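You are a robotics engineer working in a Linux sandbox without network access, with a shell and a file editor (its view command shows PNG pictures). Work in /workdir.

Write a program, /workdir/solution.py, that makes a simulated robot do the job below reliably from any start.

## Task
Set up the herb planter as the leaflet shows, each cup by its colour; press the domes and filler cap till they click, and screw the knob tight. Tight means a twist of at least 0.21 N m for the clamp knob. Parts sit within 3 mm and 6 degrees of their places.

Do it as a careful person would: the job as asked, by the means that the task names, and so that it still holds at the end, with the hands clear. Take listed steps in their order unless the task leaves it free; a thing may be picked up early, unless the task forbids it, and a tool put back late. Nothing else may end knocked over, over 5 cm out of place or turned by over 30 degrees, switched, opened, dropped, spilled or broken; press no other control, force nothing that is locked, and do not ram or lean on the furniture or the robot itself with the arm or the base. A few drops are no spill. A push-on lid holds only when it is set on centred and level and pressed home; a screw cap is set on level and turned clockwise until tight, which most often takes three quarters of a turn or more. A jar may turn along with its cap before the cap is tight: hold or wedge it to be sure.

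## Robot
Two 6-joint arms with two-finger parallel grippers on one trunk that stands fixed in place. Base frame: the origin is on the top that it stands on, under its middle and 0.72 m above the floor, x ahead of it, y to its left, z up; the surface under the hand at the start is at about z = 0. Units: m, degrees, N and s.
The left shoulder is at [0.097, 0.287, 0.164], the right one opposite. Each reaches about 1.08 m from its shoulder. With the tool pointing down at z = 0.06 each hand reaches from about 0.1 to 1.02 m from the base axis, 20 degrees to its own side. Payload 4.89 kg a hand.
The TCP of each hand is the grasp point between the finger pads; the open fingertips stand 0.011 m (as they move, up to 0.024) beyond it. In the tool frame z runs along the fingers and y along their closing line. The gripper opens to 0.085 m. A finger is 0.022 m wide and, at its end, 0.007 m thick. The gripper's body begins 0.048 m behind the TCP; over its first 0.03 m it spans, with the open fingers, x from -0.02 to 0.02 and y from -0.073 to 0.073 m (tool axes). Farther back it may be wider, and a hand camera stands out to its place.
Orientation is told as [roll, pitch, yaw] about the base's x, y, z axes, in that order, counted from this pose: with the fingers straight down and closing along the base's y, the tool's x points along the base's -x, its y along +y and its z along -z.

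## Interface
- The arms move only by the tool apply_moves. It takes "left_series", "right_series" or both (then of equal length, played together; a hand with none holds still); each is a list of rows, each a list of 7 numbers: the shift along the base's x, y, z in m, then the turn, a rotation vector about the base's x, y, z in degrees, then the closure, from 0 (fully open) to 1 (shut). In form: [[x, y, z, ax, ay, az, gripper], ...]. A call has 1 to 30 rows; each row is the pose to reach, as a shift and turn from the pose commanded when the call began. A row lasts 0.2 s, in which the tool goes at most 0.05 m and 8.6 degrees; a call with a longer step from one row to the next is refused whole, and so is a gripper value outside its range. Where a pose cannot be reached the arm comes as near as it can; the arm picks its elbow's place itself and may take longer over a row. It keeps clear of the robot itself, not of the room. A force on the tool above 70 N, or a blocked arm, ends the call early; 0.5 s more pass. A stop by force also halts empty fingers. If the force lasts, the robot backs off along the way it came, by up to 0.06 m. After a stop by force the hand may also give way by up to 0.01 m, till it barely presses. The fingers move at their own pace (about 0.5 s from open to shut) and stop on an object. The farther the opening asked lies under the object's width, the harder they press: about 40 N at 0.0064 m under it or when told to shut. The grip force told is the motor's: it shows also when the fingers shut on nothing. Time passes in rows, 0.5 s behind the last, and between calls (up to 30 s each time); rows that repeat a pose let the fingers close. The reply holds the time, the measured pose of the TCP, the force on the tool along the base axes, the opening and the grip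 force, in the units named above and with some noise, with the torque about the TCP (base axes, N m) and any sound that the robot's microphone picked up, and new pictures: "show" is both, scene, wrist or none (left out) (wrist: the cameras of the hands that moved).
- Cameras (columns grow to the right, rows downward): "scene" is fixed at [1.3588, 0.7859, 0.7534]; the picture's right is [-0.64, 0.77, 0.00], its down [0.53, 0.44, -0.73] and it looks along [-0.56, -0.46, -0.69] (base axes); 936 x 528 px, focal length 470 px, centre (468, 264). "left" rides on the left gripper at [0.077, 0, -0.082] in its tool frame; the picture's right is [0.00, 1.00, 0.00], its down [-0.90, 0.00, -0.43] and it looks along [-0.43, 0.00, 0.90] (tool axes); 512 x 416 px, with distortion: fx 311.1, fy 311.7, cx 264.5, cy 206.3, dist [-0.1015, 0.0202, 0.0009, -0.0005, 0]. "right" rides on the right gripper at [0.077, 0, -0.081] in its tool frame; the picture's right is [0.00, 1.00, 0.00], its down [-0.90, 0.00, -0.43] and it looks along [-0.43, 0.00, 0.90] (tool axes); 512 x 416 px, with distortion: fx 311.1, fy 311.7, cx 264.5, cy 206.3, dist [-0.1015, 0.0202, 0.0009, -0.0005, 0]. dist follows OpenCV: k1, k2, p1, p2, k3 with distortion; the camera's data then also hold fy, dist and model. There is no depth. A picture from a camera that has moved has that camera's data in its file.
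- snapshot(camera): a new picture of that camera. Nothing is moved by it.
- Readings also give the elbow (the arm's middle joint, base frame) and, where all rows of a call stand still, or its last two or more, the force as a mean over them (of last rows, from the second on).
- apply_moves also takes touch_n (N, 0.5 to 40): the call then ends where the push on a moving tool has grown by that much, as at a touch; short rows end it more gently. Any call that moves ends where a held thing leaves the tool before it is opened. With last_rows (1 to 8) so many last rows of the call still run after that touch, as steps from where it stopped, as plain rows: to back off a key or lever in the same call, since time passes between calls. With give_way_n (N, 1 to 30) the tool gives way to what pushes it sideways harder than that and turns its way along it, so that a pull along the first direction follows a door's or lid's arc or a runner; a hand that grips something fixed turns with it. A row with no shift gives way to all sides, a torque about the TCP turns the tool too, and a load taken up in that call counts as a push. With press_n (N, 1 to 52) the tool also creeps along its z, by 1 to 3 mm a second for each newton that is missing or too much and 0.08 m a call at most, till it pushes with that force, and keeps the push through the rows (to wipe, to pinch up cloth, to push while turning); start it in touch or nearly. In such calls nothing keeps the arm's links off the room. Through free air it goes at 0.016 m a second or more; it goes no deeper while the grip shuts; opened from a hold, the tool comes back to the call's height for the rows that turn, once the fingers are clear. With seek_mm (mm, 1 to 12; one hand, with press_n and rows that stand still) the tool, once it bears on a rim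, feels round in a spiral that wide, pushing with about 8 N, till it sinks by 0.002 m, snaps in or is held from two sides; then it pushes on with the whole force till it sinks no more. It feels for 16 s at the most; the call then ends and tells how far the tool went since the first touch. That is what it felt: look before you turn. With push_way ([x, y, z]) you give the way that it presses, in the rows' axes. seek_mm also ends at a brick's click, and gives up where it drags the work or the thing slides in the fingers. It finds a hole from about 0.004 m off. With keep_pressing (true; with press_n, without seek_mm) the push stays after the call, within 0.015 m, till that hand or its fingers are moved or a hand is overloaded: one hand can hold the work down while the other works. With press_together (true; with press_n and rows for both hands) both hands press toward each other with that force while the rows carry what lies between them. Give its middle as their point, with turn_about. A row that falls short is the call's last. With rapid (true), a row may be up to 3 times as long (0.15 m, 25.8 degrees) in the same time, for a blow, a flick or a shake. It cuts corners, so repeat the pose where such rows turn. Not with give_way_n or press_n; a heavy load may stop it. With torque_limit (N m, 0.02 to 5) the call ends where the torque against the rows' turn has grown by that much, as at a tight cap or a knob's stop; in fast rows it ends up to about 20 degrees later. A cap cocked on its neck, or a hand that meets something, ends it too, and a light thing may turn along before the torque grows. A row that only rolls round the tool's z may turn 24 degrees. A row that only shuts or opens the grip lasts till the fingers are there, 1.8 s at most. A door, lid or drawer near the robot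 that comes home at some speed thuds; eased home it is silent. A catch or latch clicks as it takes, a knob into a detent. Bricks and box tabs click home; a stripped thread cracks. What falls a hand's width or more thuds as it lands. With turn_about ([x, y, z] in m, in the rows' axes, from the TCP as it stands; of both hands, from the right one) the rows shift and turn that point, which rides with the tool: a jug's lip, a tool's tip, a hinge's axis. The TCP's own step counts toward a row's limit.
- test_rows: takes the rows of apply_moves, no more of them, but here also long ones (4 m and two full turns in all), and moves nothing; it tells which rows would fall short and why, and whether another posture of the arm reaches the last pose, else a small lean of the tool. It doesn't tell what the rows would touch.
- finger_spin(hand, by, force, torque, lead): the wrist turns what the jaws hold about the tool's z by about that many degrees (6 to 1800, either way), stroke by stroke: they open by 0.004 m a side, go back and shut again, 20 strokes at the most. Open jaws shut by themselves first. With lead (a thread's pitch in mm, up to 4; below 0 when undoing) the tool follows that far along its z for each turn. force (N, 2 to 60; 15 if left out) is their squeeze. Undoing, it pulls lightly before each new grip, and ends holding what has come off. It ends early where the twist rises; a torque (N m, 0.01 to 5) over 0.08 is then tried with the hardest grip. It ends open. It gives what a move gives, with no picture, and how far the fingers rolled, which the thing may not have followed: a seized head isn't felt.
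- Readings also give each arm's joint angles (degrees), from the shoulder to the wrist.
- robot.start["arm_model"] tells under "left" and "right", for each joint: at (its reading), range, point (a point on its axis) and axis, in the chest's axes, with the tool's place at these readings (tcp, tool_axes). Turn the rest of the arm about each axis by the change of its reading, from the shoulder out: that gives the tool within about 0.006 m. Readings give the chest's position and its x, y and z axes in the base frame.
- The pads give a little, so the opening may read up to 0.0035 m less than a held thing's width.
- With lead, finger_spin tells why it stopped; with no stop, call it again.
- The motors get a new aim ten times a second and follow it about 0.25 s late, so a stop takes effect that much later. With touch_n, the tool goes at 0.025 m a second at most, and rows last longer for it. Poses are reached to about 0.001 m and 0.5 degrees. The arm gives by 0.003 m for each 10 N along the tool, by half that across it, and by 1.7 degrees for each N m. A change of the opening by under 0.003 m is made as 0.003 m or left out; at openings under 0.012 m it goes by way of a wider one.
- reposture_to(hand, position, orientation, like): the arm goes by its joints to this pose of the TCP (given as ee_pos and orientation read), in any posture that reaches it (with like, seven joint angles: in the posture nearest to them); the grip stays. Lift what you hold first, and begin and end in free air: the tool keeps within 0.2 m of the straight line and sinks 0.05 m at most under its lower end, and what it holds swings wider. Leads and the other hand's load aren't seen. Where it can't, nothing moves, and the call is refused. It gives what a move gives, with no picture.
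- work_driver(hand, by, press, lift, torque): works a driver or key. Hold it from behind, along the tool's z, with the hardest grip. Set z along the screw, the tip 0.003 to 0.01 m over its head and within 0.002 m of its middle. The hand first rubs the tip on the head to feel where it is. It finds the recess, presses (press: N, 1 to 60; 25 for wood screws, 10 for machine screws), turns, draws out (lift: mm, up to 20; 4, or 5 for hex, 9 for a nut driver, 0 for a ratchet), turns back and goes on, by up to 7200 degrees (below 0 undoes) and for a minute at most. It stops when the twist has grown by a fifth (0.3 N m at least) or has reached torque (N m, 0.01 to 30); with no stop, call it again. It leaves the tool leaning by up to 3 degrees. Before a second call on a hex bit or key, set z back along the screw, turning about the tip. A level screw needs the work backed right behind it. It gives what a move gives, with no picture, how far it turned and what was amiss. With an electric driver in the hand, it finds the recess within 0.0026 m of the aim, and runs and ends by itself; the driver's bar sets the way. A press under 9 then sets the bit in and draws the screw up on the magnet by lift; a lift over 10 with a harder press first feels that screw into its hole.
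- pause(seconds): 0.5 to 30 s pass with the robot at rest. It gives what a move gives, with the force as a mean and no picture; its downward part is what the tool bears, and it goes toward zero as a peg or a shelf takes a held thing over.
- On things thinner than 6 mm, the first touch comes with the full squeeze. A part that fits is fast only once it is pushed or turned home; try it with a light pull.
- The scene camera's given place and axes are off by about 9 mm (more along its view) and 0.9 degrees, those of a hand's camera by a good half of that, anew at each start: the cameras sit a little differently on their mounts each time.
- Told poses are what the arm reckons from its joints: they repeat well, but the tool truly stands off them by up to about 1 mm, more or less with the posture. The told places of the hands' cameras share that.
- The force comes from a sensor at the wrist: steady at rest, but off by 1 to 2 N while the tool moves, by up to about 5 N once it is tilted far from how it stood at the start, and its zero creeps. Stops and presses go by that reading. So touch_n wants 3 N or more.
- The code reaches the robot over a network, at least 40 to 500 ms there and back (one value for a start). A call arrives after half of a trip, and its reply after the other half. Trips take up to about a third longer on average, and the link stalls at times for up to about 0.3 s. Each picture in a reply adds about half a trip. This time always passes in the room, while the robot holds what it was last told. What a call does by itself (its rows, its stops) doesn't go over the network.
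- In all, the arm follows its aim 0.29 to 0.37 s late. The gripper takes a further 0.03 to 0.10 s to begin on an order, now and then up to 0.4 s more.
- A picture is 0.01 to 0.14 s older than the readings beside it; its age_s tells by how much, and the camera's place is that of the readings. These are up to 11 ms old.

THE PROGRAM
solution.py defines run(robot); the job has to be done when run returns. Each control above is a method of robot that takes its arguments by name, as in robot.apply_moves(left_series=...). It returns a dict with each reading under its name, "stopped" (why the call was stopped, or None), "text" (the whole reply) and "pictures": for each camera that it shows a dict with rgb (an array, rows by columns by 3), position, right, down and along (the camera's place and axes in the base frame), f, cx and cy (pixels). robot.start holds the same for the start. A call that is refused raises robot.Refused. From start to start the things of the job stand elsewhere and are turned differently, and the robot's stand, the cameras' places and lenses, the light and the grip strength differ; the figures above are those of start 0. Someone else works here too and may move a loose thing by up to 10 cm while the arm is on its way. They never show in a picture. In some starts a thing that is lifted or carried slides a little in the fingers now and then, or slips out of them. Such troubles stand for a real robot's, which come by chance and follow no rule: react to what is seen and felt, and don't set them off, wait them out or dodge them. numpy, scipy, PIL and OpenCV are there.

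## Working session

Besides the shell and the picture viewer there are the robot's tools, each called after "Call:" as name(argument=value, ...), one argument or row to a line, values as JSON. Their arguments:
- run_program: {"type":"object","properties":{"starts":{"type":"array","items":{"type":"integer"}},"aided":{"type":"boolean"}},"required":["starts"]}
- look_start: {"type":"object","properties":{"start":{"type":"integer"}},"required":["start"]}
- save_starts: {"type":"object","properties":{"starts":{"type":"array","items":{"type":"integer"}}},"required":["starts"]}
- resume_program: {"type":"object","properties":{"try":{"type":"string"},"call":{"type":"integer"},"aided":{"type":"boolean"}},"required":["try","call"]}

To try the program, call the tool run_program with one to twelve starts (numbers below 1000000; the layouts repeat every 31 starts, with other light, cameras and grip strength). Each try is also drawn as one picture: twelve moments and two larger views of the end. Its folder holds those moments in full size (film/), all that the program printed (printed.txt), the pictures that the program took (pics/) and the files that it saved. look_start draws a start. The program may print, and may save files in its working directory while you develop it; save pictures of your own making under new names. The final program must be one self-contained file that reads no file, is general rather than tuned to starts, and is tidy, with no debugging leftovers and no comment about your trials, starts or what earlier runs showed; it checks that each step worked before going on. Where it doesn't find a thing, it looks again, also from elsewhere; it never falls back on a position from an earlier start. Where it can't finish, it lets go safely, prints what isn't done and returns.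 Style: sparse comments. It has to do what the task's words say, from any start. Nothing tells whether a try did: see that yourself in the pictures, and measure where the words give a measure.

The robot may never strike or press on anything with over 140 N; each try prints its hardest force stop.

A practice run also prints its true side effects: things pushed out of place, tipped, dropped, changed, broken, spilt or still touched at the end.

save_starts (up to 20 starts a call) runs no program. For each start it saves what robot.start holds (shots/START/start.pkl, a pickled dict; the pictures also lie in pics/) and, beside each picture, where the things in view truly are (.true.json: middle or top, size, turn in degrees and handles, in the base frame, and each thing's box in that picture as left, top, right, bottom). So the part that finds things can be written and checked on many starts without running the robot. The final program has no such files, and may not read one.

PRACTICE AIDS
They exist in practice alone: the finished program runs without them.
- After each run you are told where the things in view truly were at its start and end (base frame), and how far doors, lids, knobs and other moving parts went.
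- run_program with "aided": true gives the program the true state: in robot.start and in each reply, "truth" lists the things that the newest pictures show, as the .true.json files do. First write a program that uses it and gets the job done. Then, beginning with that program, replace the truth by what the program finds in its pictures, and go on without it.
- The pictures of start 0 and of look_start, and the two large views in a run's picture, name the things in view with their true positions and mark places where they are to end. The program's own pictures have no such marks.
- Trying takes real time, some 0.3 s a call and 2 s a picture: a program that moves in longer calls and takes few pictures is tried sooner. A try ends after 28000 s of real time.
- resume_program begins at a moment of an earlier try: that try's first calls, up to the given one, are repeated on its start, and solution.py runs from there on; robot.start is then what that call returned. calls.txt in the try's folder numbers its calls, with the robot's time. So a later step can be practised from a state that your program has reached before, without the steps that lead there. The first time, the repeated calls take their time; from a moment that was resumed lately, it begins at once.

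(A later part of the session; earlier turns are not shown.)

```bash
cd /workdir && cat src/e_arm.py src/f_see.py src/g_find.py
```

```text
# ---------------------------------------------------------------- arm and gripper

FULL_OPENING = 0.0853
CAMERA = Pose([0.0772, -0.0008, -0.0818], np.array([[0, 1, 0], [-0.9027, 0, -0.4302], [-0.4302, 0, 0.9027]]).T)


def fingertip(width):
    """How far the fingertips stand beyond the TCP."""
    return np.interp(width, [0.02, 0.034, 0.047, 0.06, 0.072, 0.085], [24, 23.1, 21.5, 19, 15.8, 11.2]) * MM


def fingers(width):
    """What the hand's own camera sees of the gripper."""
    half, tip, solids = width / 2 / MM, fingertip(width) / MM - 1.5, [box(-16, 16, -38, 38, -70, -52)]
    for x, inner, outer, back, front in ((11, 0, 7, 38, 0), (9, 0, 13, 45, 8), (14, 0, 22, 50, 33),
                                         (16, 0, 32, 75, 46)):
        for low, high in ((half + inner, half + outer), (-half - outer, -half - inner)):
            solids.append(box(-x, x, low, high, tip - back, tip - front))
    return Shape(solids, step=100)


def beads(a, b, radius, count):
    return [(*p, radius) for p in np.linspace(a, b, count)]


def gripper_balls(width):
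    half, tip, balls = width / 2 / MM, fingertip(width) / MM, []
    for s in (-1, 1):
        for x in (-7.5, 0, 7.5):
            balls += beads((x, s * (half + 3.5), tip - 3.8), (x, s * (half + 3.5), tip - 31), 3.8, 5)
        balls += beads((0, s * (half + 5), tip - 15), (0, s * (half + 5), tip - 35), 7.5, 3)
        for x in (-9, 9):
            balls += beads((x, s * (half + 8), tip - 46), (x, s * (half + 23), tip - 50), 11, 2)
            balls += beads((x, s * (half / 2 + 38), tip - 70), (x, s * 45, -88), 14, 2)
    balls += beads((0, 0, -86), (0, 0, -150), 39, 3) + [(77, 0, -93, 30), (50, 0, -108, 24)]
    return np.array(balls) * MM


class Kinematics:
    """Closed-form model of one arm; the right arm is the left one mirrored."""

    def __init__(self, start, side):
        model = start["arm_model"][side]
        points = np.array(model["point"] + [model["tcp"]])[[0, 1, 3, 4, 5, 6, 7]]
        self.sign = 1 if side == "left" else -1
        self.base = points[0] + start["chest position"] if "chest position" in start else points[0] + 0.164 * Z
        self.limits = np.array(model["range"])[[0, 1, 3, 4, 5, 6]] + [[2, -2]]
        self.limits[2, 0] = 12
        self.shoulder, self.upper, self.fore, self.wrist, self.side, self.palm = 0.138, 0.425, 0.392, 0.1, 0.134, 0.242

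    def plane(self, swing):
        zero = np.zeros_like(swing)
        return (np.stack([np.cos(swing), np.sin(swing), zero], -1),
                np.stack([-np.sin(swing), np.cos(swing), zero], -1) * self.sign)

    def forward(self, joints):
        """Tool places and axes, and balls that cover the links, for rows of joint angles."""
        q = np.radians(np.atleast_2d(joints))
        ahead, left = self.plane(-self.sign * q[:, 0])

        def leaning(angle):
            return np.sin(angle)[:, None] * ahead + np.cos(angle)[:, None] * Z

        pitch = q[:, 1] + q[:, 2] - q[:, 3] + np.pi / 2
        elbow = self.base + self.upper * leaning(q[:, 1])
        wrist = elbow + self.fore * leaning(q[:, 1] + q[:, 2])
        link, second = leaning(pitch), wrist - self.side * left
        z = np.sin(q[:, 4:5]) * leaning(pitch + np.pi / 2) - np.cos(q[:, 4:5]) * left
        spin = self.sign * q[:, 5:6]
        x = -np.cos(spin) * link + np.sin(spin) * np.cross(z, link)
        third = second + self.wrist * link
        parts = [(self.base - 0.158 * left, self.base - 0.11 * left, 0.057, 2),
                 (self.base - self.shoulder * left, elbow - self.shoulder * left, 0.05, 15),
                 (elbow - 0.15 * left, elbow - 0.02 * left, 0.06, 4), (elbow, wrist, 0.043, 11),
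                 (wrist + 0.025 * left, second, 0.05, 5), (second - 0.03 * link, third, 0.05, 4),
                 (third - 0.03 * z, third + 0.02 * z, 0.05, 2), (third + 0.05 * z, third + 0.08 * z, 0.044, 2)]
        centres = np.concatenate([np.linspace(a, b, n, axis=1) for a, b, _, n in parts], 1)
        radii = np.concatenate([np.full(n, r) for _, _, r, n in parts])
        return third + self.palm * z, np.stack([x, np.cross(z, x), z], -1), centres, radii

    def inverse(self, p, R):
        """Joint angles for rows of tool places and axes; NaN where they are out of reach."""
        p, R = np.reshape(p, (-1, 3)), np.reshape(R, (-1, 3, 3))
        z = R[:, :, 2]
        third = p - self.palm * z - self.base
        with np.errstate(invalid="ignore"):
            swing = np.arctan2(third[:, 1], third[:, 0]) + self.sign * np.arcsin(self.side / spread(third, 0))
            ahead, left = self.plane(swing)
            link = np.cross(z, left) * self.sign
            link /= np.linalg.norm(link, axis=1, keepdims=True)
            wrist = third - self.wrist * link
            out, up = np.sum(wrist * ahead, 1), wrist[:, 2]
            bend = np.arccos((out ** 2 + up ** 2 - self.upper ** 2 - self.fore ** 2) / (2 * self.upper * self.fore))
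            lift = np.arctan2(out, up) - np.arctan2(self.fore * np.sin(bend), self.upper + self.fore * np.cos(bend))
            pitch = np.arctan2(np.sum(link * ahead, 1), link[:, 2])
            spin = np.arctan2(np.sum(R[:, :, 0] * np.cross(z, link), 1), -np.sum(R[:, :, 0] * link, 1))
            q = np.degrees(np.stack([-self.sign * swing, lift, bend, lift + bend - pitch + np.pi / 2,
                                     np.arccos(-np.sum(z * left, 1)), self.sign * spin], 1))
        q[:, 3] = (q[:, 3] + 76) % 360 - 76
        good = ((q >= self.limits[:, 0]) & (q <= self.limits[:, 1])).all(1) & (np.abs(q[:, 4] - 90) < 70)
        q[~good] = np.nan
        return q


class Hand:
    def __init__(self, robot, side):
        self.robot, self.side, self.reading, self.closure = robot, side, robot.start, 0.0
        self.sounds = []
        self.arm = Kinematics(robot.start, side)

    def read(self, name):
        return np.array(self.reading[f"{self.side}_{name}"], float)

    @property
    def pose(self):
        return Pose(self.read("ee_pos"),
                    Rotation.from_euler("xyz", self.read("orientation"), degrees=True).as_matrix() @ DOWN)

    @property
    def joints(self):
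        return self.read("joint angles")[[0, 1, 3, 4, 5, 6]]

    @property
    def width(self):
        return float(self.read("gripper_width"))

    @property
    def aperture(self):
        return (1 - self.closure) * FULL_OPENING

    @property
    def said(self):
        """The lines of the last reply that aren't readings."""
        return " ".join(line for line in self.reading["text"].splitlines()
                        if not line.startswith(("left", "right", "chest", "time_s")))

    @property
    def clicked(self):
        """Whether a click has been heard since `sounds` was cleared, and no pop after it."""
        return next((sound != "pop" for sound in self.sounds[::-1] if sound in ("snap", "click", "pop")), False)

    def holds(self, width):
        return self.width > 0.55 * width and self.read("gripper_force") > 1

    def call(self, control, **options):
        self.reading = getattr(self.robot, control)(**options)
        self.sounds += re.findall(r"\w+", " ".join(re.findall(r"heard:(.*)", self.reading["text"])))
        return self.reading

    def follow(self, poses, **options):
        """Plays a list of closely spaced poses; returns why it was stopped, if it was."""
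        origin, poses = self.pose, list(poses)
        while poses:
            rows = []
            while poses and len(rows) < 30:
                last = poses.pop(0)
                rows.append([*map(float, last.p - origin.p), *map(float, turn_of(last.R @ origin.R.T)), self.closure])
                if np.linalg.norm(rows[-1][3:6]) > 165:
                    break
            if self.call("apply_moves", **{f"{self.side}_series": rows}, show="none", **options)["stopped"]:
                return self.reading["stopped"]
            origin = last
        return None

    def aim_at(self, width):
        """Sets the opening that the fingers take with the next move."""
        self.closure = float(np.clip(1 - width / FULL_OPENING, 0, 1))

    def open_to(self, width):
        self.aim_at(width)
        self.call("apply_moves", **{f"{self.side}_series": [[0.0] * 6 + [self.closure]]}, show="none")


def between(a, b, step=0.04):
    count = max(np.linalg.norm(b.p - a.p) / step, np.linalg.norm(turn_of(b.R @ a.R.T)) / 8, 1)
    return [a.toward(b, t) for t in np.linspace(0, 1, int(np.ceil(count)) + 1)[1:]]


# ---------------------------------------------------------------- camera calibration

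def landmarks(view, sift):
    grey = cv2.cvtColor(view.rgb.astype(np.uint8), cv2.COLOR_RGB2GRAY)
    keys, codes = sift.detectAndCompute(grey, cv2.erode((view.clear * 255).astype(np.uint8), np.ones((13, 13))))
    if len(keys) < 2:
        return None
    return view.rays([k.pt for k in keys]) @ view.pose.R, codes


def calibrate(views):
    """The camera's true seat on the hand: the one under which rays to the same landmark meet."""
    sift = cv2.SIFT_create(700, 3, 0.012, 10, 1.6, True)
    seen = [(v.told, *m) for v in views for m in [landmarks(v, sift)] if m]
    pairs = [(i, j, seen[i][1][m.queryIdx], seen[j][1][m.trainIdx])
             for i in range(len(seen)) for j in range(i) if 0.03 < spread(seen[i][0].p, seen[j][0].p) < 0.5
             for m, n in cv2.BFMatcher().knnMatch(seen[i][2], seen[j][2], k=2) if m.distance < 0.72 * n.distance]
    first, second, ray_a, ray_b = map(np.array, zip(*pairs))

    def misses(x):
        cameras = [told.nudged(x) for told, _, _ in seen]
        p, R = np.array([c.p for c in cameras]), np.array([c.R for c in cameras])
        a, b = np.einsum("nij,nj->ni", R[first], ray_a), np.einsum("nij,nj->ni", R[second], ray_b)
        across_a, across_b = np.cross(p[first] - p[second], a), np.cross(p[first] - p[second], b)
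        return views[0].focal[0] * np.sum(across_a * b, 1) / np.sqrt(np.sum(across_a ** 2 + across_b ** 2, 1))

    x, slack = np.zeros(6), np.r_[[6 * MM] * 3, np.radians([0.7] * 3)]
    for scale in (6, 4, 2.5, 1.5, 1, 0.7, 0.5):
        x = x + solve(lambda d: misses(x + d), np.ones(len(first)), slack, -x, scale)
    return Pose().nudged(x)


def table_grey(views):
    pixels = np.vstack([v.smooth[v.clear > 0][::23] for v in views]) + 4
    features = np.c_[np.log(pixels[:, [0, 2]] / pixels[:, 1:2]), np.log(pixels[:, 1])]
    mode = np.array([-0.04, -0.03, 4.7])
    for width in (0.15, 0.1, 0.07, 0.05, 0.04, 0.04):
        weights = np.exp(-0.5 * np.sum(((features - mode) / [width, width, 6 * width]) ** 2, 1))
        mode = weights @ features / weights.sum()
    return np.exp([mode[0], 0, mode[1]] + mode[2])


# ---------------------------------------------------------------- finding things

class Thing:
    def __init__(self, kind, pose, score=0.0):
        self.kind, self.shape, self.name, self.pose, self.score = kind, kind.shape, kind.name, pose, score
        self.home, self.failures, self.missed = False, 0, []

    @property
    def middle(self):
        return self.pose(self.shape.middle)


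def evidence(views, tint, points):
    """The mean, over the pictures that show them, of a colour at these points."""
    total, count = np.zeros((2,) + points.shape[:-1])
    for view in views:
        uv = view.project(points)
        seen = sample(view.clear, uv)
        total += sample(view.tint(tint), uv) * seen
        count += seen
    return total / 255 / (count + 0.3)


def grid(centre, half, cell):
    steps = np.arange(-round(half / cell), round(half / cell) + 1) * cell
    return np.stack(np.meshgrid(centre[0] + steps, centre[1] + steps, indexing="ij"), -1)


def with_height(xy, z):
    return np.concatenate([xy, np.broadcast_to(z, xy.shape[:-1])[..., None]], -1)


def contrast(views, kind, pose, blockers):
    """How much more of its colour lies just inside a thing's outline than outside."""
    gains = []
    for view in views:
        eye, shape = view.pose.p, kind.shape
        index, outline = shape.visible(pose.local(eye))
        index = index[outline]
        points = pose(shape.points[index])
        uv = view.project(points)
        along = view.project(points + shape.tangents[index] @ pose.R.T * MM) - uv
        out = along[:, ::-1] * [1, -1] / (np.linalg.norm(along, axis=1, keepdims=True) + 1e-9)
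        bulge = view.project(points + (shape.first + shape.second)[index] @ pose.R.T * MM) - uv
        width = max(2.5, 0.0024 * view.focal[0] / np.linalg.norm(eye - pose(shape.middle)))
        out *= np.where(np.sum(out * bulge, 1) < 0, -width, width)[:, None]
        keep = view.shows(points) & (sample(view.clear, uv + out) > 0)
        for other, place in blockers:
            keep &= ~other.crossings(place.local(points), place.local(eye))[0]
        gains += list(view.excess(kind.edge_tint, uv - out, uv + out)[keep])
    return np.sum(gains) / (len(gains) + 5)


def deck_way_round(views, pose):
    """Of the deck's two ways round, the one whose filler hole lies where the pictures show no white."""
    poses = [pose, pose @ Pose(R=about_z(180))]
    whites = [np.concatenate([sample(v.tint("white"), v.project(hole))[v.shows(hole)] for v in views])
              for hole in (p(circle(5, DECK_THICK, *FILLER_HOLE, n=8)) for p in poses)]
    return poses[int(min(map(len, whites)) > 0 and whites[1].mean() < whites[0].mean() - 50)]


def in_fingers(view, kind, tool, pose, pivot):
    """Fits a held thing, which may have slid down or swung about a pivot between the pads."""
    shape, across = kind.shape, tool.R[:, 1]
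    down = unit(across * across[2] - Z)

    def fitted(start, slack=(4, 1, 4, 1, 9, 0.5), reaches=(20, 14, 9, 6, 4, 3, 2)):
        return Thing(kind, *fit([view], shape, start, slack, reaches, kind.edge_tint, axes=tool.R, pivot=pivot))

    best, free = fitted(pose, (0.8, 0.5, 0.8, 0.4, 1, 0.5), (6, 4, 3, 2, 2)), fitted(pose)
    note("hold", kind.name, *[f"{tool.local(t.pose.p) / MM - tool.local(pose.p) / MM} {turn_of(t.pose.R @ pose.R.T) @ across:.1f} {t.score:.2f}" for t in (best, free)])  # dev
    shift = np.linalg.norm(view.project(free.pose(shape.outline)) - view.project(best.pose(shape.outline)), axis=1)
    best = free if free.score > best.score + 0.07 and shift.max() > 2.5 else best
    if best.score < 0.5:
        swung = [Pose(pivot, turn(swing * across)) @ Pose(-pivot) @ pose for swing in (0, 20, 45, 70, 100, -20, -45, -70, -100)]
        fits = [fitted(start.shifted(slide * down)) for start in swung for slide in (0, 0.009, 0.018, 0.027, -0.009)
                if start(shape.centre)[2] < pose(shape.centre)[2] + 0.014 and shape.distance(start.local(pivot - slide * down)) < 0.009]
        other = max(fits, key=lambda thing: thing.score)
        note("hold search", kind.name, tool.local(other.pose.p) / MM - tool.local(pose.p) / MM, f"{turn_of(other.pose.R @ pose.R.T) @ across:.1f} {other.score:.2f}")  # dev
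        best = other if other.score > max(best.score + 0.15, free.score + 0.05, 0.47) else best
    return best


class World:
    """What is known of the things on the table."""
< truncated lines 308-396 >
...ay=5.0, reaches=(6, 4, 3, 2, 2)):
        """Fits a thing as it rests flat and, if that explains the pictures clearly worse, leaning on something."""
        views = self.best_views(views, kind, pose, skip)
        if not views:
            return Thing(kind, pose)
        middle = pose(kind.shape.middle)
        blockers = self.blockers(middle, kind.shape.radius, views, skip)

        def fitted(start, slack, handicap):
            result, score = fit(views, kind.shape, start, slack, reaches, kind.edge_tint, blockers)
            if kind.edge_tint:
                score = np.sqrt(score * max(contrast(views, kind, result, blockers), 0.02))
            if kind is KINDS["deck"]:
                result = deck_way_round(views, result)
            return Thing(kind, result, score - handicap - kind.doubt * (kind.nearest_rest(result)[0] > 0))

        rests = self.resting(kind, pose, skip)
        spin = 0 if kind.period == 0 and abs(kind.nearest_rest(pose)[1][2, 2]) > 0.99 else 2 * play
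        sway = [2 * (angle_between(rest.axis, kind.nearest_rest(rest)[1][:, 2]) > 1) for rest in rests]
        best = max((fitted(rest, [play, play, 0.4, s, s, spin], 0) for rest, s in zip(rests, sway)), key=lambda t: t.score)
        if kind.level:
            best.pose.p[2] = rests[0].p[2]
        if kind.level or best.score > 0.85:
            return best
        leaning = all(np.linalg.norm(r.p - pose.p) > 0.002 or angle_between(r.axis, pose.axis) > 3 for r in rests)
        free = fitted(pose if leaning else best.pose, [play, play, play, 9, 9, spin], 0.05)
        free.score -= self.unlikeliness(kind, free.pose, skip)
        return max(best, free, key=lambda thing: thing.score)

    def spots(self, kind, views, centre, reach, most, skip):
        """Places where the pictures agree on a patch of the thing's colour and size."""
        shape = kind.shape
        cell = np.clip(shape.size / 16, 4 * MM, 16 * MM)
        xy = grid(centre, reach, cell)
        low = kind.lying(kind.rests[0], 0, 0, 0)(shape.middle)[2]
        points = with_height(xy, kind.floor + low if kind.level else self.ground(xy, skip=skip) + min(low, 0.02))
        patch = evidence(views, kind.tint, points)
        blur = max(np.ptp(shape.corners, axis=0)[:2].min() / 4 / cell, 0.8)
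        patch = ndimage.gaussian_filter(patch, blur) - 0.8 * ndimage.gaussian_filter(patch, 3 * blur)
        peaks = (patch == ndimage.maximum_filter(patch, int(2.5 * blur) * 2 + 1)) & (patch > 0.03)
        peaks &= (self.inset(xy) > -0.03) & (spread(xy, self.base[:2]) > 0.2) & (spread(xy, 0) > 0.1) & (xy[..., 0] > 0)
        for leaflet in set(self.all("leaflet")) - set(skip):
            peaks &= LEAFLET.distance(leaflet.pose.local(with_height(xy, 0.001))) > 0
        return points[peaks][np.argsort(-patch[peaks])][:most]

    def guesses(self, kind, views, spot, rests, skip):
        """The resting poses near a spot that best match where the pictures show the thing's colour."""
        shape = kind.shape
        cell = np.clip(shape.size / 22, 2.5 * MM, 12 * MM)
        half = 8 * cell + shape.radius + 3 * cell
        ground = kind.floor if kind.level else float(self.ground(spot[:2], skip=skip))
        levels = ground + np.arange(0, np.ptp(shape.corners[:, 2]) + (0 if kind.level else 0.03), cell) + cell / 2
        xy = grid(spot, half, cell)
        near = [v for v in views if v.shows(spot + shape.corners[::7] - shape.middle).any()]
        volume = evidence(near, kind.tint, np.stack([with_height(xy, z) for z in levels], 2))
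        corner = np.r_[xy[0, 0], levels[0]]
        shifts = with_height(grid((0, 0), 8, 1), 0).reshape(-1, 3).astype(int)
        found = []
        for k, rest in enumerate(rests):
            period = kind.period if abs(rest[2, 2]) > 0.99 else 360
            for yaw in np.arange(0, max(period, 1), 7.5 if shape.size > 0.1 else 15):
                pose = kind.lying(about_z(yaw) @ rest, *spot[:2], ground)
                means = []
                for probes in shape.probes(cell):
                    index = np.round((pose(probes) - corner) / cell).astype(int)
                    index[:, 2] = np.clip(index[:, 2], 0, len(levels) - 1)
                    means.append(volume[tuple(np.moveaxis(index + shifts[:, None], -1, 0))].mean(1))
                score = means[0] - 0.8 * means[1]
                found.append((score.max(), k, pose.shifted(shifts[score.argmax()] * cell)))
        distinct = []
        for score, k, pose in sorted(found, key=lambda f: -f[0]):
            rivals = [other for _, rest, other in distinct if rest == k]
            if len(rivals) < (2 if len(rests) > 1 else 3) and all(apart(kind, pose, o)[1] > 40 for o in rivals):
                distinct.append((score, k, pose))
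        return [(score, pose) for score, _, pose in distinct if not self.taken(kind, pose, skip)]

    def taken(self, kind, pose, skip=()):
        """Whether a known thing already fills this place."""
        points = pose(kind.shape.probes(3 * MM, 40)[0])
        return any(np.mean(thing.kind.body.distance(thing.pose.local(points)) < 0.001) > 0.45 for thing in self.things
                   if thing not in skip and (kind.level or thing.kind.tint != "wood"))

    def second_thoughts(self, thing, views, skip):
        """Tries the poses that look much alike: any rest of a squat thing, a lying post shifted or reversed."""
        kind, middle, poses = thing.kind, thing.shape.middle, []
        if kind.shape.size < 0.03 and 0.3 < thing.score < 0.8:
            turns = [about_z(yaw) @ rest for rest in kind.rests for yaw in range(0, 360, 30 if rest[2, 0] ** 2 > 0.5 else 360)]
            poses = [Pose(thing.middle, R) @ Pose(-middle) for R in turns]
        elif kind.name == "post" and thing.score < 0.6 and thing.pose.tilt > 60:
            poses = [thing.pose @ Pose(middle + shift * Z, turn(flip * X)) @ Pose(-middle)
                     for shift in np.arange(-0.06, 0.061, 0.008) for flip in (0, 180)]
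        return max([thing] + [self.refine(kind, pose, views, skip) for pose in poses], key=lambda t: t.score)

    def examine(self, kind, views, spot, guesses, skip):
        """The best fit among first guesses; where that is poor, among leaning and shifted ones too."""
        large = kind.shape.size > 0.1

        def best(poses, *others):
            reaches = (14, 9, 6, 4, 3, 2) if large else (6, 4, 3, 2)
            fits = [self.refine(kind, pose, views, skip, 10 if large else 5, reaches) for pose in poses]
            return max(fits + list(others), key=lambda t: t.score)

        thing = best([pose for score, pose in guesses if score > 0.55 * guesses[0][0]])
        thing = self.second_thoughts(thing, views, skip)
        if thing.score < 0.6 and guesses[0][0] > 0.15:
            if large:
                poses = [thing.pose @ Pose(kind.shape.size / 8 * d) for d in (0 * X, X, -X, Y, -Y)]
                poses.append(thing.pose @ Pose(2 * kind.shape.solids[0][0].mean(0) * [1, 1, 0], about_z(180)))
            else:
                leans = [turn([0, tilt, 0]) for tilt in (18, 45, 135)]
                poses = [thing.pose] + [pose for _, pose in self.guesses(kind, views, spot, leans, skip)[:3]]
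            thing = best(poses, thing)
        return thing

    def search(self, kind, views, centre, reach, count=1, skip=()):
        """The best matches for a kind of thing among those not yet known."""
        options = [(spot, self.guesses(kind, views, spot, kind.rests, skip))
                   for spot in self.spots(kind, views, centre, reach, count + 5, skip)]
        options = sorted([o for o in options if o[1]], key=lambda o: -o[1][0][0])
        found = []
        for spot, guesses in options:
            sure = sum(thing.score > 0.55 for thing in found) >= count
            if guesses[0][0] < (0.7 * options[count - 1][1][0][0] if sure else 0.08):
                break
            if any(t.score > 0.55 and spread(t.middle, guesses[0][1](kind.shape.middle)) < 0.015 for t in found):
                continue
            thing = self.examine(kind, views, spot, guesses, skip)
            twins = [t for t in found if spread(t.middle, thing.middle) < 0.015 + kind.shape.size / 10]
            if not self.taken(kind, thing.pose, skip) and all(t.score < thing.score for t in twins):
                found = [t for t in found if t not in twins] + [thing]
        return sorted([t for t in found if t.score > 0.25], key=lambda thing: -thing.score)[:count]

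    def well_seen(self, thing, views):
        return max(view.shows(thing.pose(thing.shape.outline)).mean() for view in views) > 0.6

    def planter(self):
        return [thing for thing in self.things if thing.home or thing.name == "tank"]

    def anchor(self):
        """The part by which the planter is followed."""
        return next((thing for thing in self.things if thing.kind is SEATED_DECK), self.one("tank"))

    def put(self, thing, pose):
        """Gives a thing a new pose; the tank and the parts in it move as one."""
        motion = pose @ thing.pose.inv
        motion.R = turn(turn_of(motion.R))
        for other in self.planter() if thing in self.planter() else [thing]:
            other.pose = motion @ other.pose

    def track(self, thing, views):
        """Finds a thing again, where it was or, in the newest picture, nearby."""
        found = self.refine(thing.kind, thing.pose, views, [thing], reaches=(9, 6, 4, 3, 2, 2))
        found = self.second_thoughts(found, views, [thing])
        if found.score < 0.5:
            skip = self.planter() if thing in self.planter() else [thing]
            others = self.search(thing.kind, views if thing.kind.level else views[-1:], thing.middle, 0.15, 1, skip)
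            note("track", thing.name, f"{found.score:.2f}", [((t.middle - thing.middle) / MM, round(t.pose.tilt), round(float(t.score), 2)) for t in others])  # dev
            found = next((t for t in others if t.score > max(found.score + 0.1, 0.38)), found)
        twins = [t for t in self.all(thing.name) if t is not thing and spread(t.middle, found.middle) < 0.015]
        if found.score < 0.25 or twins:
            return False
        if thing.kind is SEATED_DECK and abs(wrap(found.pose.yaw - thing.pose.yaw)) > 90:
            found.pose = found.pose @ Pose(R=about_z(180))
        self.put(thing, found.pose)
        thing.score = found.score
        return True

    def refit(self, thing, views, slack, reaches=(6, 4, 3, 2, 2), **options):
        """Fits a part of the planter about its known pose; returns the pose and how well the pictures confirm it."""
        blockers = self.blockers(thing.middle, thing.shape.radius, views, [thing])
        return fit(views, thing.shape, thing.pose, slack, reaches, thing.kind.edge_tint, blockers, **options)

    def fix_host(self, seat, views):
        """Refits the planter, and then the part of it that has this seat; tells whether it is there."""
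        host = self.one(seat.host)
        for part in dict.fromkeys([self.anchor(), self.one("tank")]):
            pose, score = self.refit(part, views, [1.5, 1.5, 0.6, 0, 0, 1], (9, 6, 4, 3, 2, 2))
            note("anchor", part.name, (pose.p - part.pose.p) / MM, f"{wrap(pose.yaw - part.pose.yaw):.2f} {score:.2f}")  # dev
            if score > 0.35:
                self.put(part, Pose([*pose.p[:2], part.pose.p[2]], pose.R))
                break
        if host is self.anchor():
            return score > 0.35
        mouth = (host.pose @ seat.place)(seat.depth * Z)
        if host.name == "post":
            pose, own = max((self.refit(host, views, [0.4, 0.4, 0.2, 1, 1, 2], (reach, 6, 4, 3, 2, 2), focus=mouth,
                                        pivot=host.pose(0.02 * Z)) for reach in (6, 11, 18)), key=lambda f: f[1])
        else:
            pose, own = self.refit(host, views, [0.8, 0.8, 0.1, 0, 0, 0], (7, 5, 3, 2, 2),
                                   focus=mouth if host.name == "tank" else None)
        note("host", host.name, ((pose @ seat.place)(seat.depth * Z) - mouth) / MM, f"{wrap(pose.yaw - host.pose.yaw):.2f} {own:.2f}")  # dev
        if own > 0.35:
            host.pose = pose
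        return score > 0.35 or own > 0.5

    def post_in_holder(self, views):
        """The post, if the pictures show its edges over the stand's holder; that also tells the stand's way round."""
        options = []
        for stand in self.all("stand"):
            for quarter in range(4):
                start = stand.pose @ Pose(R=about_z(90 * quarter))
                board = self.examine(stand.kind, views, start.p, [(1, start)], [stand]).pose
                start = board @ at(*POST_HOLDER)
                pose, edges = fit(self.best_views(views, KINDS["post"], start, [stand]), POST, start,
                                  [2, 2, 0.4, 1.5, 1.5, 3], (6, 4, 3, 2), blockers=[(STAND, board)], pivot=start.p)
                options.append((edges, quarter, pose, board))
                if edges > 0.5:
                    break
            edges, _, pose, board = max(options)
            if edges > 0.3:
                stand.pose = board
                return [Thing(KINDS["post"], pose, edges)]
        return []

    def complete(self, views, names):
        """Looks through the pictures for the things of these kinds that aren't known yet."""
        for kind in (KINDS[name] for name in names):
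            missing = kind.count - len(self.all(kind.name))
            if missing:
                self.things += (kind.name == "post" and self.post_in_holder(views)
                                or self.search(kind, views, self.centre, self.reach, missing))
            if kind.name == "leaflet":
                for view in views:
                    self.hide_leaflet(view)

    def hide_leaflet(self, view):
        for leaflet in self.all("leaflet"):
            face = leaflet.pose(np.mgrid[-0.211:0.2111:12j, 0:1:9j].reshape(2, -1).T @ [X, [0, 0.14, 0.2675]])
            face = face[view.pose.local(face)[:, 2] > 0.04]
            if len(face) > 2:
                mask = np.zeros_like(view.clear)
                view.cover(cv2.fillConvexPoly(mask, cv2.convexHull(np.int32(view.project(face))), 1), 0)

    def height_error(self, views):
        """How much too high the pictures put the large things that stand on the table."""
        errors = [fit(self.best_views(views, t.kind, t.pose, [t]), t.shape, t.pose, [4, 4, 6, 0, 0, 2],
                      (6, 4, 3, 2, 2), t.kind.tint)[0].p[2] for t in self.all("tank") + self.all("tray")]
        return np.mean(errors or [0])


def apart(kind, a, b):
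    """Distance and angle between two poses of a thing, as far as its symmetry lets one tell."""
    middle = kind.shape.middle
    if kind.period == 0:
        return np.linalg.norm(a(middle) - b(middle)), angle_between(a.axis, b.axis)
    angles = [np.linalg.norm(turn_of(a.R.T @ b.R @ about_z(spin))) for spin in range(0, 360, kind.period)]
    return np.linalg.norm(a(middle) - b(middle)), min(angles)
```

```bash
cd /workdir && cat src/c_parts.py src/d_fit.py devrun.py build.sh sub.py pl.py lg.sh sh.sh
```

```text
# ---------------------------------------------------------------- the kit (mm; origin under each part)

PUMP_SEAT = (-28, 18, 5)
SOCKET, POST_HOLDER = (0, 87, 20), (88, -26.5, 8)
DECK_SEAT, DECK_THICK = 72, 5
STICK_HOLE, FILLER_HOLE = (-34, -44), (34, -38)
CUP_HOLES = {"blue": (-88, 32), "orange": (88, 32), "yellow": (88, -32), "purple": (-88, -32)}


def bracket(side):
    outline = [(11.7, 20.1), (26.1, 20.1), (26.1, -20.1), (11.7, -20.1),
               (11.7, -16.4), (22.4, -16.4), (22.4, 16.4), (11.7, 16.4)]
    return np.array([[PUMP_SEAT[0] + side * x, PUMP_SEAT[1] + y, 14.5] for x, y in outline]) * MM


def walls(thick, top):
    return [box(-130, 130, 70 - thick, 70, 0, top), box(-130, 130, -70, thick - 70, 0, top),
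            box(130 - thick, 130, -70, 70, 0, top), box(-130, thick - 130, -70, 70, 0, top)]


TANK = Shape([rounded(-130, 130, -70, 70, 0.3, 82, 4.4), box(-17, 17, 69, 104, 0, 60)],
             [rectangle(-10.3, 10.3, 76.7, 97.3, 60), bracket(-1), bracket(1)], mouth=(120, 60, 78))
DECK = Shape([box(-125.2, 125.2, -65, 65, 1, DECK_THICK), box(-5.5, 5.5, -19, 30, DECK_THICK, 29)],
             holes=[[circle(radius, z, *place, n=n) for z in (-0.2, DECK_THICK - 0.2)] for radius, place, n in
                    [(4.4, STICK_HOLE, 16), (10.7, FILLER_HOLE, 24), *[(16.8, p, 36) for p in CUP_HOLES.values()]]])
LAMP = Shape([box(-99, 99, -109.5, -63, 0.6, 18), box(-12, 12, -63, -17, 0.6, 17.6), square(17, 0.6, 17.6)],
             holes=[square(7.3, 0.6, 17.6)])
POST = Shape([square(10, 0, 170), square(7, 170, 184) + square(5.5, 184, 187)[1:],
              [circle(radius, z, n=16) for radius, z in ((3.8, 187), (3.8, 198.3), (3.1, 199.8))]],
             [rectangle(-7, 7, -7, 7, 184)], step=1.5, most=14)
PUMP = Shape([rounded(-22, 22, -16, 16, 0, 34, 3.2), lathe((5.7, 34), (5.7, 58))], [circle(3.8, 58, n=12)], 2)
CUP = Shape([lathe((13, 0), (16.5, 40.3)), lathe((22, 40.3), (22, 49.5)), lathe((17.8, 49.5), (17.8, 56.4))],
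            [circle(14.1, 56.4)])
PELLET = Shape([lathe((10.2, 0), (12.8, 61.8))], [circle(3.5, 61.8, n=12)], 2)
DOME = Shape([lathe((21.5, 0), (21.5, 24.5), (19.8, 29.9), (15.6, 33.8), (10.6, 35.3))], [circle(19.4, 0)], clear=True)
STICK = Shape([lathe((2.6, 0), (4, 4), (4, 49.7)), lathe((8.7, 49.7), (8.7, 65.7), (7.7, 66.7))], step=2)
CAP = Shape([lathe((8.2, 0), (10.2, 3), (10.7, 6), (10.7, 9.4)), lathe((13.9, 9.4), (13.9, 22.7), (12.7, 23.9))],
            step=2)
KNOB = Shape([lathe((14.4, 0), (15, 15.2), (12.1, 20))], [circle(12.1, 20)], 2)
TRAY = Shape([box(-135, 135, -150, 150, 0, 8), box(-125, 125, -58, -18, 8, 24), square(15, 8, 38, 33, 112)],
             [circle(11.4, 24, x, -38, n=16) for x in (-99, -33, 33, 99)], step=5)
STAND = Shape([box(-135, 135, -150, 150, 0, 8), square(20, 8, 38, *POST_HOLDER[:2])], step=5)
LEAFLET = Shape([[rectangle(-211, 211, 0, 3, 0), rectangle(-211, 211, 140, 143, 267.5)], box(-211, 211, 3, 190, 0, 3)],
                step=7)
TANK_WALLS = Shape(walls(8, 72) + walls(3.8, 81) + [box(-130, 130, -70, 70, 0, 4), box(-17, 17, 69, 104, 0, 60),
                                                    box(-54, -2, -2, 38, 4, 14.4)], step=50)


def at(x, y, z):
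    return Pose(np.array([x, y, z]) * MM)


class Kind:
    """A sort of thing.

    rests: the tilts it can lie in, the usual one first; period: its symmetry in degrees (0: round);
    grips: (point, width, bite, closing line or None for any across its axis), in mm;
    floor: the height at which it stands, if it always stands level."""

    def __init__(self, name, shape, tint, rests=(0,), period=0, count=1, grips=(), doubt=0.03, floor=None):
        self.name, self.shape, self.tint, self.period, self.count = name, shape, tint, period, count
        self.grips, self.doubt, self.body = grips, doubt, TANK_WALLS if shape is TANK else shape
        self.rests = [turn(rest if np.ndim(rest) else [0, rest, 0]) for rest in rests]
        self.spins = [about_z(spin) for spin in range(0, 360, period or 15)]
        self.floor, self.level, self.edge_tint = floor, floor is not None, None if tint == "metal" else tint

    def lying(self, R, x, y, ground):
        """The pose in which the thing, turned by R, rests with its middle over x, y."""
        middle = R @ self.shape.middle
        return Pose([x - middle[0], y - middle[1], ground - (self.shape.corners @ R[2]).min()], R)

    def plain(self, pose):
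        """The same pose with a round thing rolled so that its y is level."""
        return pose if self.period else Pose(pose.p, about_z(heading(pose.axis)) @ turn([0, pose.tilt, 0]))

    def nearest_rest(self, pose):
        """The number of the resting attitude that is nearest to a pose, and that attitude."""
        R = self.plain(pose).R
        ups = [(k, R @ spin @ rest[2]) for k, rest in enumerate(self.rests) for spin in self.spins]
        k, up = max(ups, key=lambda u: u[1][2])
        return k, align(up, Z) @ R


KINDS = {kind.name: kind for kind in [
    Kind("leaflet", LEAFLET, "white", period=360, floor=0), Kind("tank", TANK, "green", period=360, floor=0),
    Kind("tray", TRAY, "wood", period=360, floor=0), Kind("stand", STAND, "wood", period=360, floor=0),
    Kind("deck", DECK, "white", period=360, grips=[((0, 0, 18), 12, 10, X)]),
    Kind("lamp", LAMP, "black", period=360, grips=[((0, -47, 9.5), 24, 6, X)]),
    Kind("post", POST, "metal", (0, 90), 90, grips=[((0, 0, 148), 20, 12, X), ((0, 0, 148), 20, 12, Y)]),
    *[Kind(colour, CUP, colour, (0, 77.5, 180), grips=[((0, 0, 46), 44, 4, None), ((0, 0, 28), 56.4, 6, Z)])
      for colour in CUP_HOLES],
    Kind("stick", STICK, "red", (84, 0, 180), grips=[((0, 0, 58), 17.4, 6, None), ((0, 0, 30), 8, 3, None)], doubt=0),
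    Kind("cap", CAP, "teal", (0, 90, 180), grips=[((0, 0, 17.5), 27.8, 6, None), ((0, 0, 12), 24, 6, Z)]),
    Kind("knob", KNOB, "lime", (0, 90, 180), grips=[((0, 0, 11), 29.8, 7, None), ((0, 0, 10), 20, 6, Z)], doubt=0.1),
    Kind("pump", PUMP, "black", (0, 90, (90, 0, 0)), 180, grips=[((0, 0, 24), 44, 9, X), ((0, 0, 24), 32, 9, Y)]),
    Kind("pellet", PELLET, "brown", (0, 87.6, 180), count=4, grips=[((0, 0, 56), 25.2, 5, None)], doubt=0.06),
    Kind("dome", DOME, "glass", (0, 90, 180), count=4, grips=[((0, 0, 15), 42.8, 10, None)], doubt=0.12)]}
SEATED_DECK = Kind("deck", DECK, "white", period=360, floor=(DECK_SEAT + 1) * MM)


# ---------------------------------------------------------------- fitting shapes to pictures

def match_edges(view, shape, pose, reach, tint=None, blockers=(), focus=None):
    """Looks across each seen edge of the shape for the picture's edge, up to `reach` pixels off."""
    eye = view.pose.p
    index, outline = shape.visible(pose.local(eye))
    points = pose(shape.points[index])
    uv = view.project(points)
    keep = view.shows(points)
    if focus is not None:
        keep &= np.linalg.norm(points - focus, axis=1) < 0.03
    for other, place in blockers:
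        keep &= ~other.crossings(place.local(points), place.local(eye))[0]
    index, outline, points, uv = index[keep], outline[keep], points[keep], uv[keep]
    if not len(index):
        return None
    along = view.project(points + shape.tangents[index] @ pose.R.T * MM) - uv
    normal = along[:, ::-1] * [1, -1] / (np.linalg.norm(along, axis=1, keepdims=True) + 1e-9)
    outward = view.project(points + (shape.first + shape.second)[index] @ pose.R.T * MM) - uv
    normal *= np.where(np.sum(normal * outward, 1) < 0, -1, 1)[:, None]
    steps = np.arange(-reach - 2.5, reach + 2.6, 0.5)
    line = uv[:, None] + steps[None, :, None] * normal[:, None]
    side = normal[:, None, ::-1] * [0.8, -0.8]
    colour = sum(sample(view.smooth, line + k * side) for k in (-1, 0, 1)) / 3
    level = ndimage.uniform_filter1d(colour.mean(2), 15, axis=1)[:, 4:-4]
    strength = np.linalg.norm(colour[:, 6:-2] - colour[:, 2:-6], axis=2) / (level + 40)
    left, mid, right = strength[:, :-2], strength[:, 1:-1], strength[:, 2:]
    worth = mid / (mid + 0.25) * ((mid >= left) & (mid > right) & (mid > 0.05))
    worth *= sample(view.clear, line[:, 5:-5])
    if tint is not None:
        drop = np.maximum(view.excess(tint, line[:, :-10], line[:, 10:]), 0)
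        worth *= np.where(outline[:, None], 0.3 + 1.2 * drop, 0.7)
    offsets = steps[5:-5]
    best = np.argmax(worth * np.exp(-(offsets / reach) ** 2), 1)
    pick = np.arange(len(best)), best
    fine = 0.25 * (left - right)[pick] / np.minimum((left - 2 * mid + right)[pick], -1e-6)
    target = uv + normal * (offsets[best] + np.clip(fine, -0.25, 0.25))[:, None]
    return index, target, normal, worth[pick]


def edge_misses(view, shape, pose, match):
    index, target, normal, _ = match
    return np.sum((view.project(pose(shape.points[index])) - target) * normal, 1)


def solve(misses, weights, slack, pull, scale):
    """Robust Gauss-Newton step; `slack` is each unknown's prior spread about `pull`."""
    base = misses(np.zeros(len(slack)))
    jacobian = np.stack([(misses(d) - base) / 1e-5 for d in np.eye(len(slack)) * 1e-5], 1)
    prior, x = np.diag(1 / slack ** 2), np.zeros(len(slack))
    for _ in range(5):
        w = weights / (1 + ((base + jacobian @ x) / scale) ** 2) ** 2 / scale ** 2 * 0.1
        x = np.linalg.solve(jacobian.T @ (jacobian * w[:, None]) + prior, prior @ pull - jacobian.T @ (w * base))
    return x


def fit(views, shape, start, slack, reaches=(9, 6, 4, 3, 2, 2), tint=None, blockers=(), axes=np.eye(3), pivot=None,
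        focus=None):
    """Refines a pose; slack gives the play in mm and degrees along and about `axes`; only edges near `focus` count.

    Returns the pose and the share of the shape's edges that the pictures confirm."""
    pivot = start(shape.middle) if pivot is None else pivot
    frame = Pose(pivot, axes)
    slack = np.r_[np.array(slack[:3]) * MM, np.radians(slack[3:])] + 1e-7
    inner, x, matches = frame.inv @ start, np.zeros(6), []

    def placed(step):
        return frame.nudged(step) @ inner

    for reach in reaches:
        matches = [(v, match_edges(v, shape, placed(x), reach, tint, blockers, focus)) for v in views]
        matches = [(v, m) for v, m in matches if m]
        if not matches:
            return start, 0.0

        def misses(d):
            pose = placed(x + d)
            return np.concatenate([edge_misses(v, shape, pose, m) for v, m in matches])

        x = x + solve(misses, np.concatenate([m[3] for _, m in matches]), slack, -x, 0.45 * reach)
    found = np.concatenate([m[3] for _, m in matches])
    good = np.exp(-misses(np.zeros(6)) ** 2 / 1.5) * np.minimum(1, found / 0.2)
    return placed(x), good.sum() / (len(good) + 10)


import os, pickle, sys, time, traceback
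np.set_printoptions(precision=1, suppress=True, linewidth=200)
JOB, LOG = None, open("log.txt", "a")
class Counted:
    def __init__(self, robot, n=0): self._r, self.n, self.t, self.last = robot, n, 0, None
    def __getattr__(self, name):
        f = getattr(self._r, name)
        if name in ("start", "Refused") or not callable(f): return f
        def g(**k):
            r = f(**k); self.n += 1; self.t = r.get("time_s", self.t)
            if name == "snapshot": self.last = r["pictures"][k["camera"]]
            if name == "snapshot" and JOB:
                os.makedirs("looks", exist_ok=True)
                pickle.dump(dict(pic=self.last, ee=JOB.hand.pose.p, R=JOB.hand.pose.R, w=JOB.hand.width, state=state(JOB)), open(f"looks/{self.n:03d}.pkl", "wb"))
            heard = [l for l in r.get("text", "").splitlines() if l.startswith("heard")]
            if heard: note(*heard)
            return r
        return g
def note(*a):
    print(f"{JOB.robot.n} {JOB.robot.t:.0f}s" if JOB else "", *a, flush=True, file=LOG)
def pr(p): return p and (p.p, p.R)
def state(j):
    return dict(n=j.robot.n, mount=pr(j.mount), grey=j.grey, edges=j.world.edges, leaf=pr(j.leaflet_place), closure=j.hand.closure,
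                things=[(t.name, t.pose.p, t.pose.R, t.score, t.home) for t in j.world.things], held=j.held and (j.world.things.index(j.held[0]), pr(j.held[1])))
def restore(j, s):
    j.mount, j.grey, j.world.edges, j.leaflet_place, j.hand.closure = Pose(*s["mount"]), s["grey"], s["edges"], s["leaf"] and Pose(*s["leaf"]), s["closure"]
    j.world.things = []
    for n, p, R, sc, home in s["things"]:
        t = Thing(SEATED_DECK if n == "deck" and home else KINDS[n], Pose(p, turn(turn_of(R))), sc); t.home = home; j.world.things.append(t)
real_run, real_init, real_do, real_survey = run, Job.__init__, Job.do, Job.survey
RESUME = None
ONLY = [16, 17, 18]
def run(robot):
    global RESUME
    if robot.start.get("time_s", 0) > 1:
        RESUME = pickle.load(open(open("/workdir/resume.txt").read().strip(), "rb"))
        robot.start.setdefault("arm_model", pickle.load(open("/workdir/arm_model.pkl", "rb")))
    def init(self, r):
        global JOB
        real_init(self, r); JOB = self
    def do(self, seat):
        k = SEATS.index(seat)
        if RESUME and k < RESUME["k"] or ONLY and k not in ONLY: return True
        pickle.dump(dict(state(self), k=k), open(f"state{k}.pkl", "wb")); note("==== STEP", k, seat.part, f"cpu {time.process_time():.0f}")
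        return real_do(self, seat)
    Job.__init__, Job.do = init, do
    if RESUME: Job.survey = lambda self: restore(self, RESUME)
    try:
        real_run(Counted(robot, RESUME["n"] if RESUME else 0))
    except Exception:
        traceback.print_exc(file=LOG); print("CRASH")
    note("END", f"cpu {time.process_time():.0f}")
#!/bin/bash
cd /workdir; cat src/*.py "$@" > solution.py
def sub(f,a,b,n=1):
    f={'a':'src/a_geo.py','b':'src/b_shape.py','c':'src/c_parts.py','d':'src/d_fit.py','e':'src/e_arm.py','f':'src/f_see.py','g':'src/g_find.py','h':'src/h_plan.py','i':'src/i_job.py'}.get(f,f)
    s=open(f).read(); assert s.count(a)>=1,(f,a); assert n==0 or s.count(a)==1,('many',f,a); open(f,'w').write(s.replace(a,b))
def swap(f,name,new):
    """replace the def `name` (method or function) by the text new"""
    import re
    f={'a':'src/a_geo.py','b':'src/b_shape.py','c':'src/c_parts.py','d':'src/d_fit.py','e':'src/e_arm.py','f':'src/f_see.py','g':'src/g_find.py','h':'src/h_plan.py','i':'src/i_job.py'}.get(f,f)
    L=open(f).read().split('\n'); idx=[i for i,l in enumerate(L) if re.match(r'( {4})?def '+name+r'\(',l)]; assert len(idx)==1,(name,idx)
    i=idx[0]; ind=len(L[i])-len(L[i].lstrip()); j=i+1
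    while j<len(L) and (not L[j].strip() or len(L[j])-len(L[j].lstrip())>ind): j+=1
    while not L[j-1].strip(): j-=1
    new=new.strip('\n').split('\n') if new.strip() else []
    if not new:
        while j<len(L) and not L[j].strip(): j+=1
    open(f,'w').write('\n'.join(L[:i]+new+L[j:]))
exec(open('t3.py').read())
import time
np.set_printoptions(precision=0,suppress=True)
ARM=Kinematics(raw(5)['start'],'left')
def from_state(st):
    W=World(BASE); W.edges=st['edges']
    for n,p,R,sc,home in st['things']:
        t=Thing(SEATED_DECK if n=='deck' and home else KINDS[n],Pose(p,turn(turn_of(R))),sc); t.home=home; W.things.append(t)
    return W,Planner(W,ARM)
def at_look(run,n):
    d=pickle.load(open(f'runs/{run}/looks/{n:03d}.pkl','rb')); W,P=from_state(d['state']); h=d['state']['held']
    return W,P,Pose(d['ee'],d['R']),d['w'],h and (W.things[h[0]],Pose(*h[1]))
def why(P,T,width,skip=()):
    q=P.arm.inverse(T.p,T.R)
    if np.isnan(q[0,0]): return 'IK'
    b=gripper_balls(width); _,_,l,r=P.arm.forward(q); c=np.vstack([T(b[:,:3]),l[0]]); r=np.r_[b[:,3],r+.004]; out=[]
    for t in P.world.things+[None]:
        if t in skip: continue
        d=(t.kind.body.distance(t.pose.local(c)) if t else c[:,2])-r; k=d.argmin()
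        out.append((round(float(d[k])*1e3,1),t.name if t else 'table',f'g{k}' if k<len(b) else f'l{k-len(b)}'))
    return sorted(out)[:3],q[0]
#!/bin/bash
# lg.sh run from_step [max lines]
awk -v k="$2" '/==== STEP/{ if ($5>=k) on=1 } on' /workdir/runs/$1/log.txt | cut -c1-${W:-170} | head -${3:-80}
#!/bin/bash
# sh.sh run from_call to_call [width]
awk -v a=$2 -v b=$3 '$1>=a && $1<=b' /workdir/runs/$1/log.txt | cut -c1-${4:-170}
```

```bash
cd /workdir && sed -n 84,178p src/g_find.py
```

```text
class World:
    """What is known of the things on the table."""

    def __init__(self, base):
        self.things, self.base, self.edges = [], base, None
        self.centre, self.reach = base[:2] + [0.5, -0.04], 0.72

    def map_table(self, views):
        xy = grid(self.centre, self.reach + 0.15, 0.01)
        labels, _ = ndimage.label(ndimage.binary_opening(evidence(views, "table", with_height(xy, 0)) > 0.6,
                                                         np.ones((3, 3))))
        self.edges = ConvexHull(xy[(np.bincount(labels.ravel()) > 20)[labels] & (labels > 0)]).equations

    def inset(self, xy):
        """How far points lie inside the table's edge."""
        return -(xy[..., :2] @ self.edges[:, :2].T + self.edges[:, 2]).max(-1)

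    def all(self, name):
        return [thing for thing in self.things if thing.name == name]

    def one(self, name):
        return next(iter(self.all(name)), None)

    def ground(self, xy, under=1.0, skip=()):
        """The height of the surface that a loose thing would lie on."""
        z = np.zeros(np.shape(xy)[:-1])
        for thing in self.things:
            top = thing.pose.p[2] + {"tray": 0.008, "stand": 0.008, "deck": 0.005, "tank": 0.004}.get(thing.name, 9)
            if top < under and thing not in skip:
                low, high = np.vstack(thing.shape.solids[0]).min(0), np.vstack(thing.shape.solids[0]).max(0)
                local = thing.pose.local(with_height(np.asarray(xy), top))
                z = np.where(((local > low) & (local < high))[..., :2].all(-1), np.maximum(z, top), z)
        return z

    def resting(self, kind, pose, skip):
        """The poses that a thing may settle in about a given one, also across the edge of a board."""
        middle = pose(kind.shape.middle)
        R = kind.nearest_rest(pose)[1]
        if kind.level:
            return [kind.lying(R, *middle[:2], kind.floor)]
        flat = kind.lying(R, *middle[:2], 0)
        points, middle, under = flat(kind.shape.points), flat(kind.shape.centre), middle[2] + 0.01
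        points = points[points[:, 2] < 0.012]
        rises = self.ground(points[:, :2], under, skip) - points[:, 2]
        if np.ptp(rises + points[:, 2]) < MM:
            return [flat.shifted(rises.max() * Z)]
        poses = []
        for offset in (0 * X, X, Y, -X, -Y):
            plane = linprog([*(0.002 + kind.shape.size / 25) * offset[:2], 1], -with_height(points[:, :2] - middle[:2], 1), -rises,
                            bounds=[(-0.45, 0.45)] * 2 + [(-1, 1)]).x
            leaning = Pose(middle, align(Z, [-plane[0], -plane[1], 1])) @ Pose(-middle) @ flat
            corners = leaning(kind.shape.points)
            if all(apart(kind, leaning, other)[1] > 3 for other in poses):
                poses.append(leaning.shifted((self.ground(corners[:, :2], under, skip) - corners[:, 2]).max() * Z))
        return poses

    def unlikeliness(self, kind, pose, skip):
        """A penalty for a pose that floats, is sunk into the ground or leans on nothing."""
        points = pose(kind.shape.points[::3])
        heights = points[:, 2] - self.ground(points[:, :2], pose(kind.shape.middle)[2] + 0.01, skip)
        gaps = np.min([t.kind.body.distance(t.pose.local(points)) for t in self.things if t not in skip]
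                      + [points[:, 2] + 1], 0)
        loose = min(heights.min(), max(gaps.min(), 0)) if heights.min() > 0 else -np.percentile(heights, 3)
        leaning = all(angle_between(pose.axis, rest.axis) > 7 for rest in self.resting(kind, pose, skip))
        return 0.03 * np.clip(loose / MM - 1.5, 0, 8) + 0.15 * (leaning and gaps[heights > 0.005].min(initial=1) > 0.003)

    def blockers(self, point, radius, views, skip=()):
        """Things that may hide some of a ball from these pictures."""
        found = []
        for thing in self.things:
            if thing in skip or thing.name == "stand" and thing.shape.distance(thing.pose.local(point)) < 0:
                continue
            lines = np.vstack([np.linspace(point, view.pose.p, 40) for view in views])
            if thing.kind.body.distance(thing.pose.local(lines)).min() < radius:
                found.append((thing.kind.body, thing.pose))
        return found

    def best_views(self, views, kind, pose, skip=(), most=5):
        """The nearest pictures that show a thing well."""
        points = pose(kind.shape.probes(2 * MM, 30)[0])
        ranked = []
        for view in views:
            seen = view.shows(points)
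            if seen.mean() > 0.25:
                for shape, place in self.blockers(pose(kind.shape.middle), kind.shape.radius, [view], skip):
                    seen &= ~shape.crossings(place.local(points), place.local(view.pose.p))[0]
                if seen.mean() > 0.25:
                    ranked.append((seen.mean() / np.linalg.norm(view.pose.p - points.mean(0)), len(ranked), view))
        return [view for *_, view in sorted(ranked, reverse=True)[:most]]

    def refine(self, kind, pose, views, skip=(), play=5.0, reaches=(6, 4, 3, 2, 2)):
        """Fits a thing as it rests flat and, if that explains the pictures clearly worse, leaning on something."""
        views = self.best_views(views, kind, pose, skip)
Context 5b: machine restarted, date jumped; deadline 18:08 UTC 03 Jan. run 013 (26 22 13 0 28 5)
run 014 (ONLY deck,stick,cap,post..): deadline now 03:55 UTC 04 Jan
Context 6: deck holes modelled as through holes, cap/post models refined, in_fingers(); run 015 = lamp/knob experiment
```

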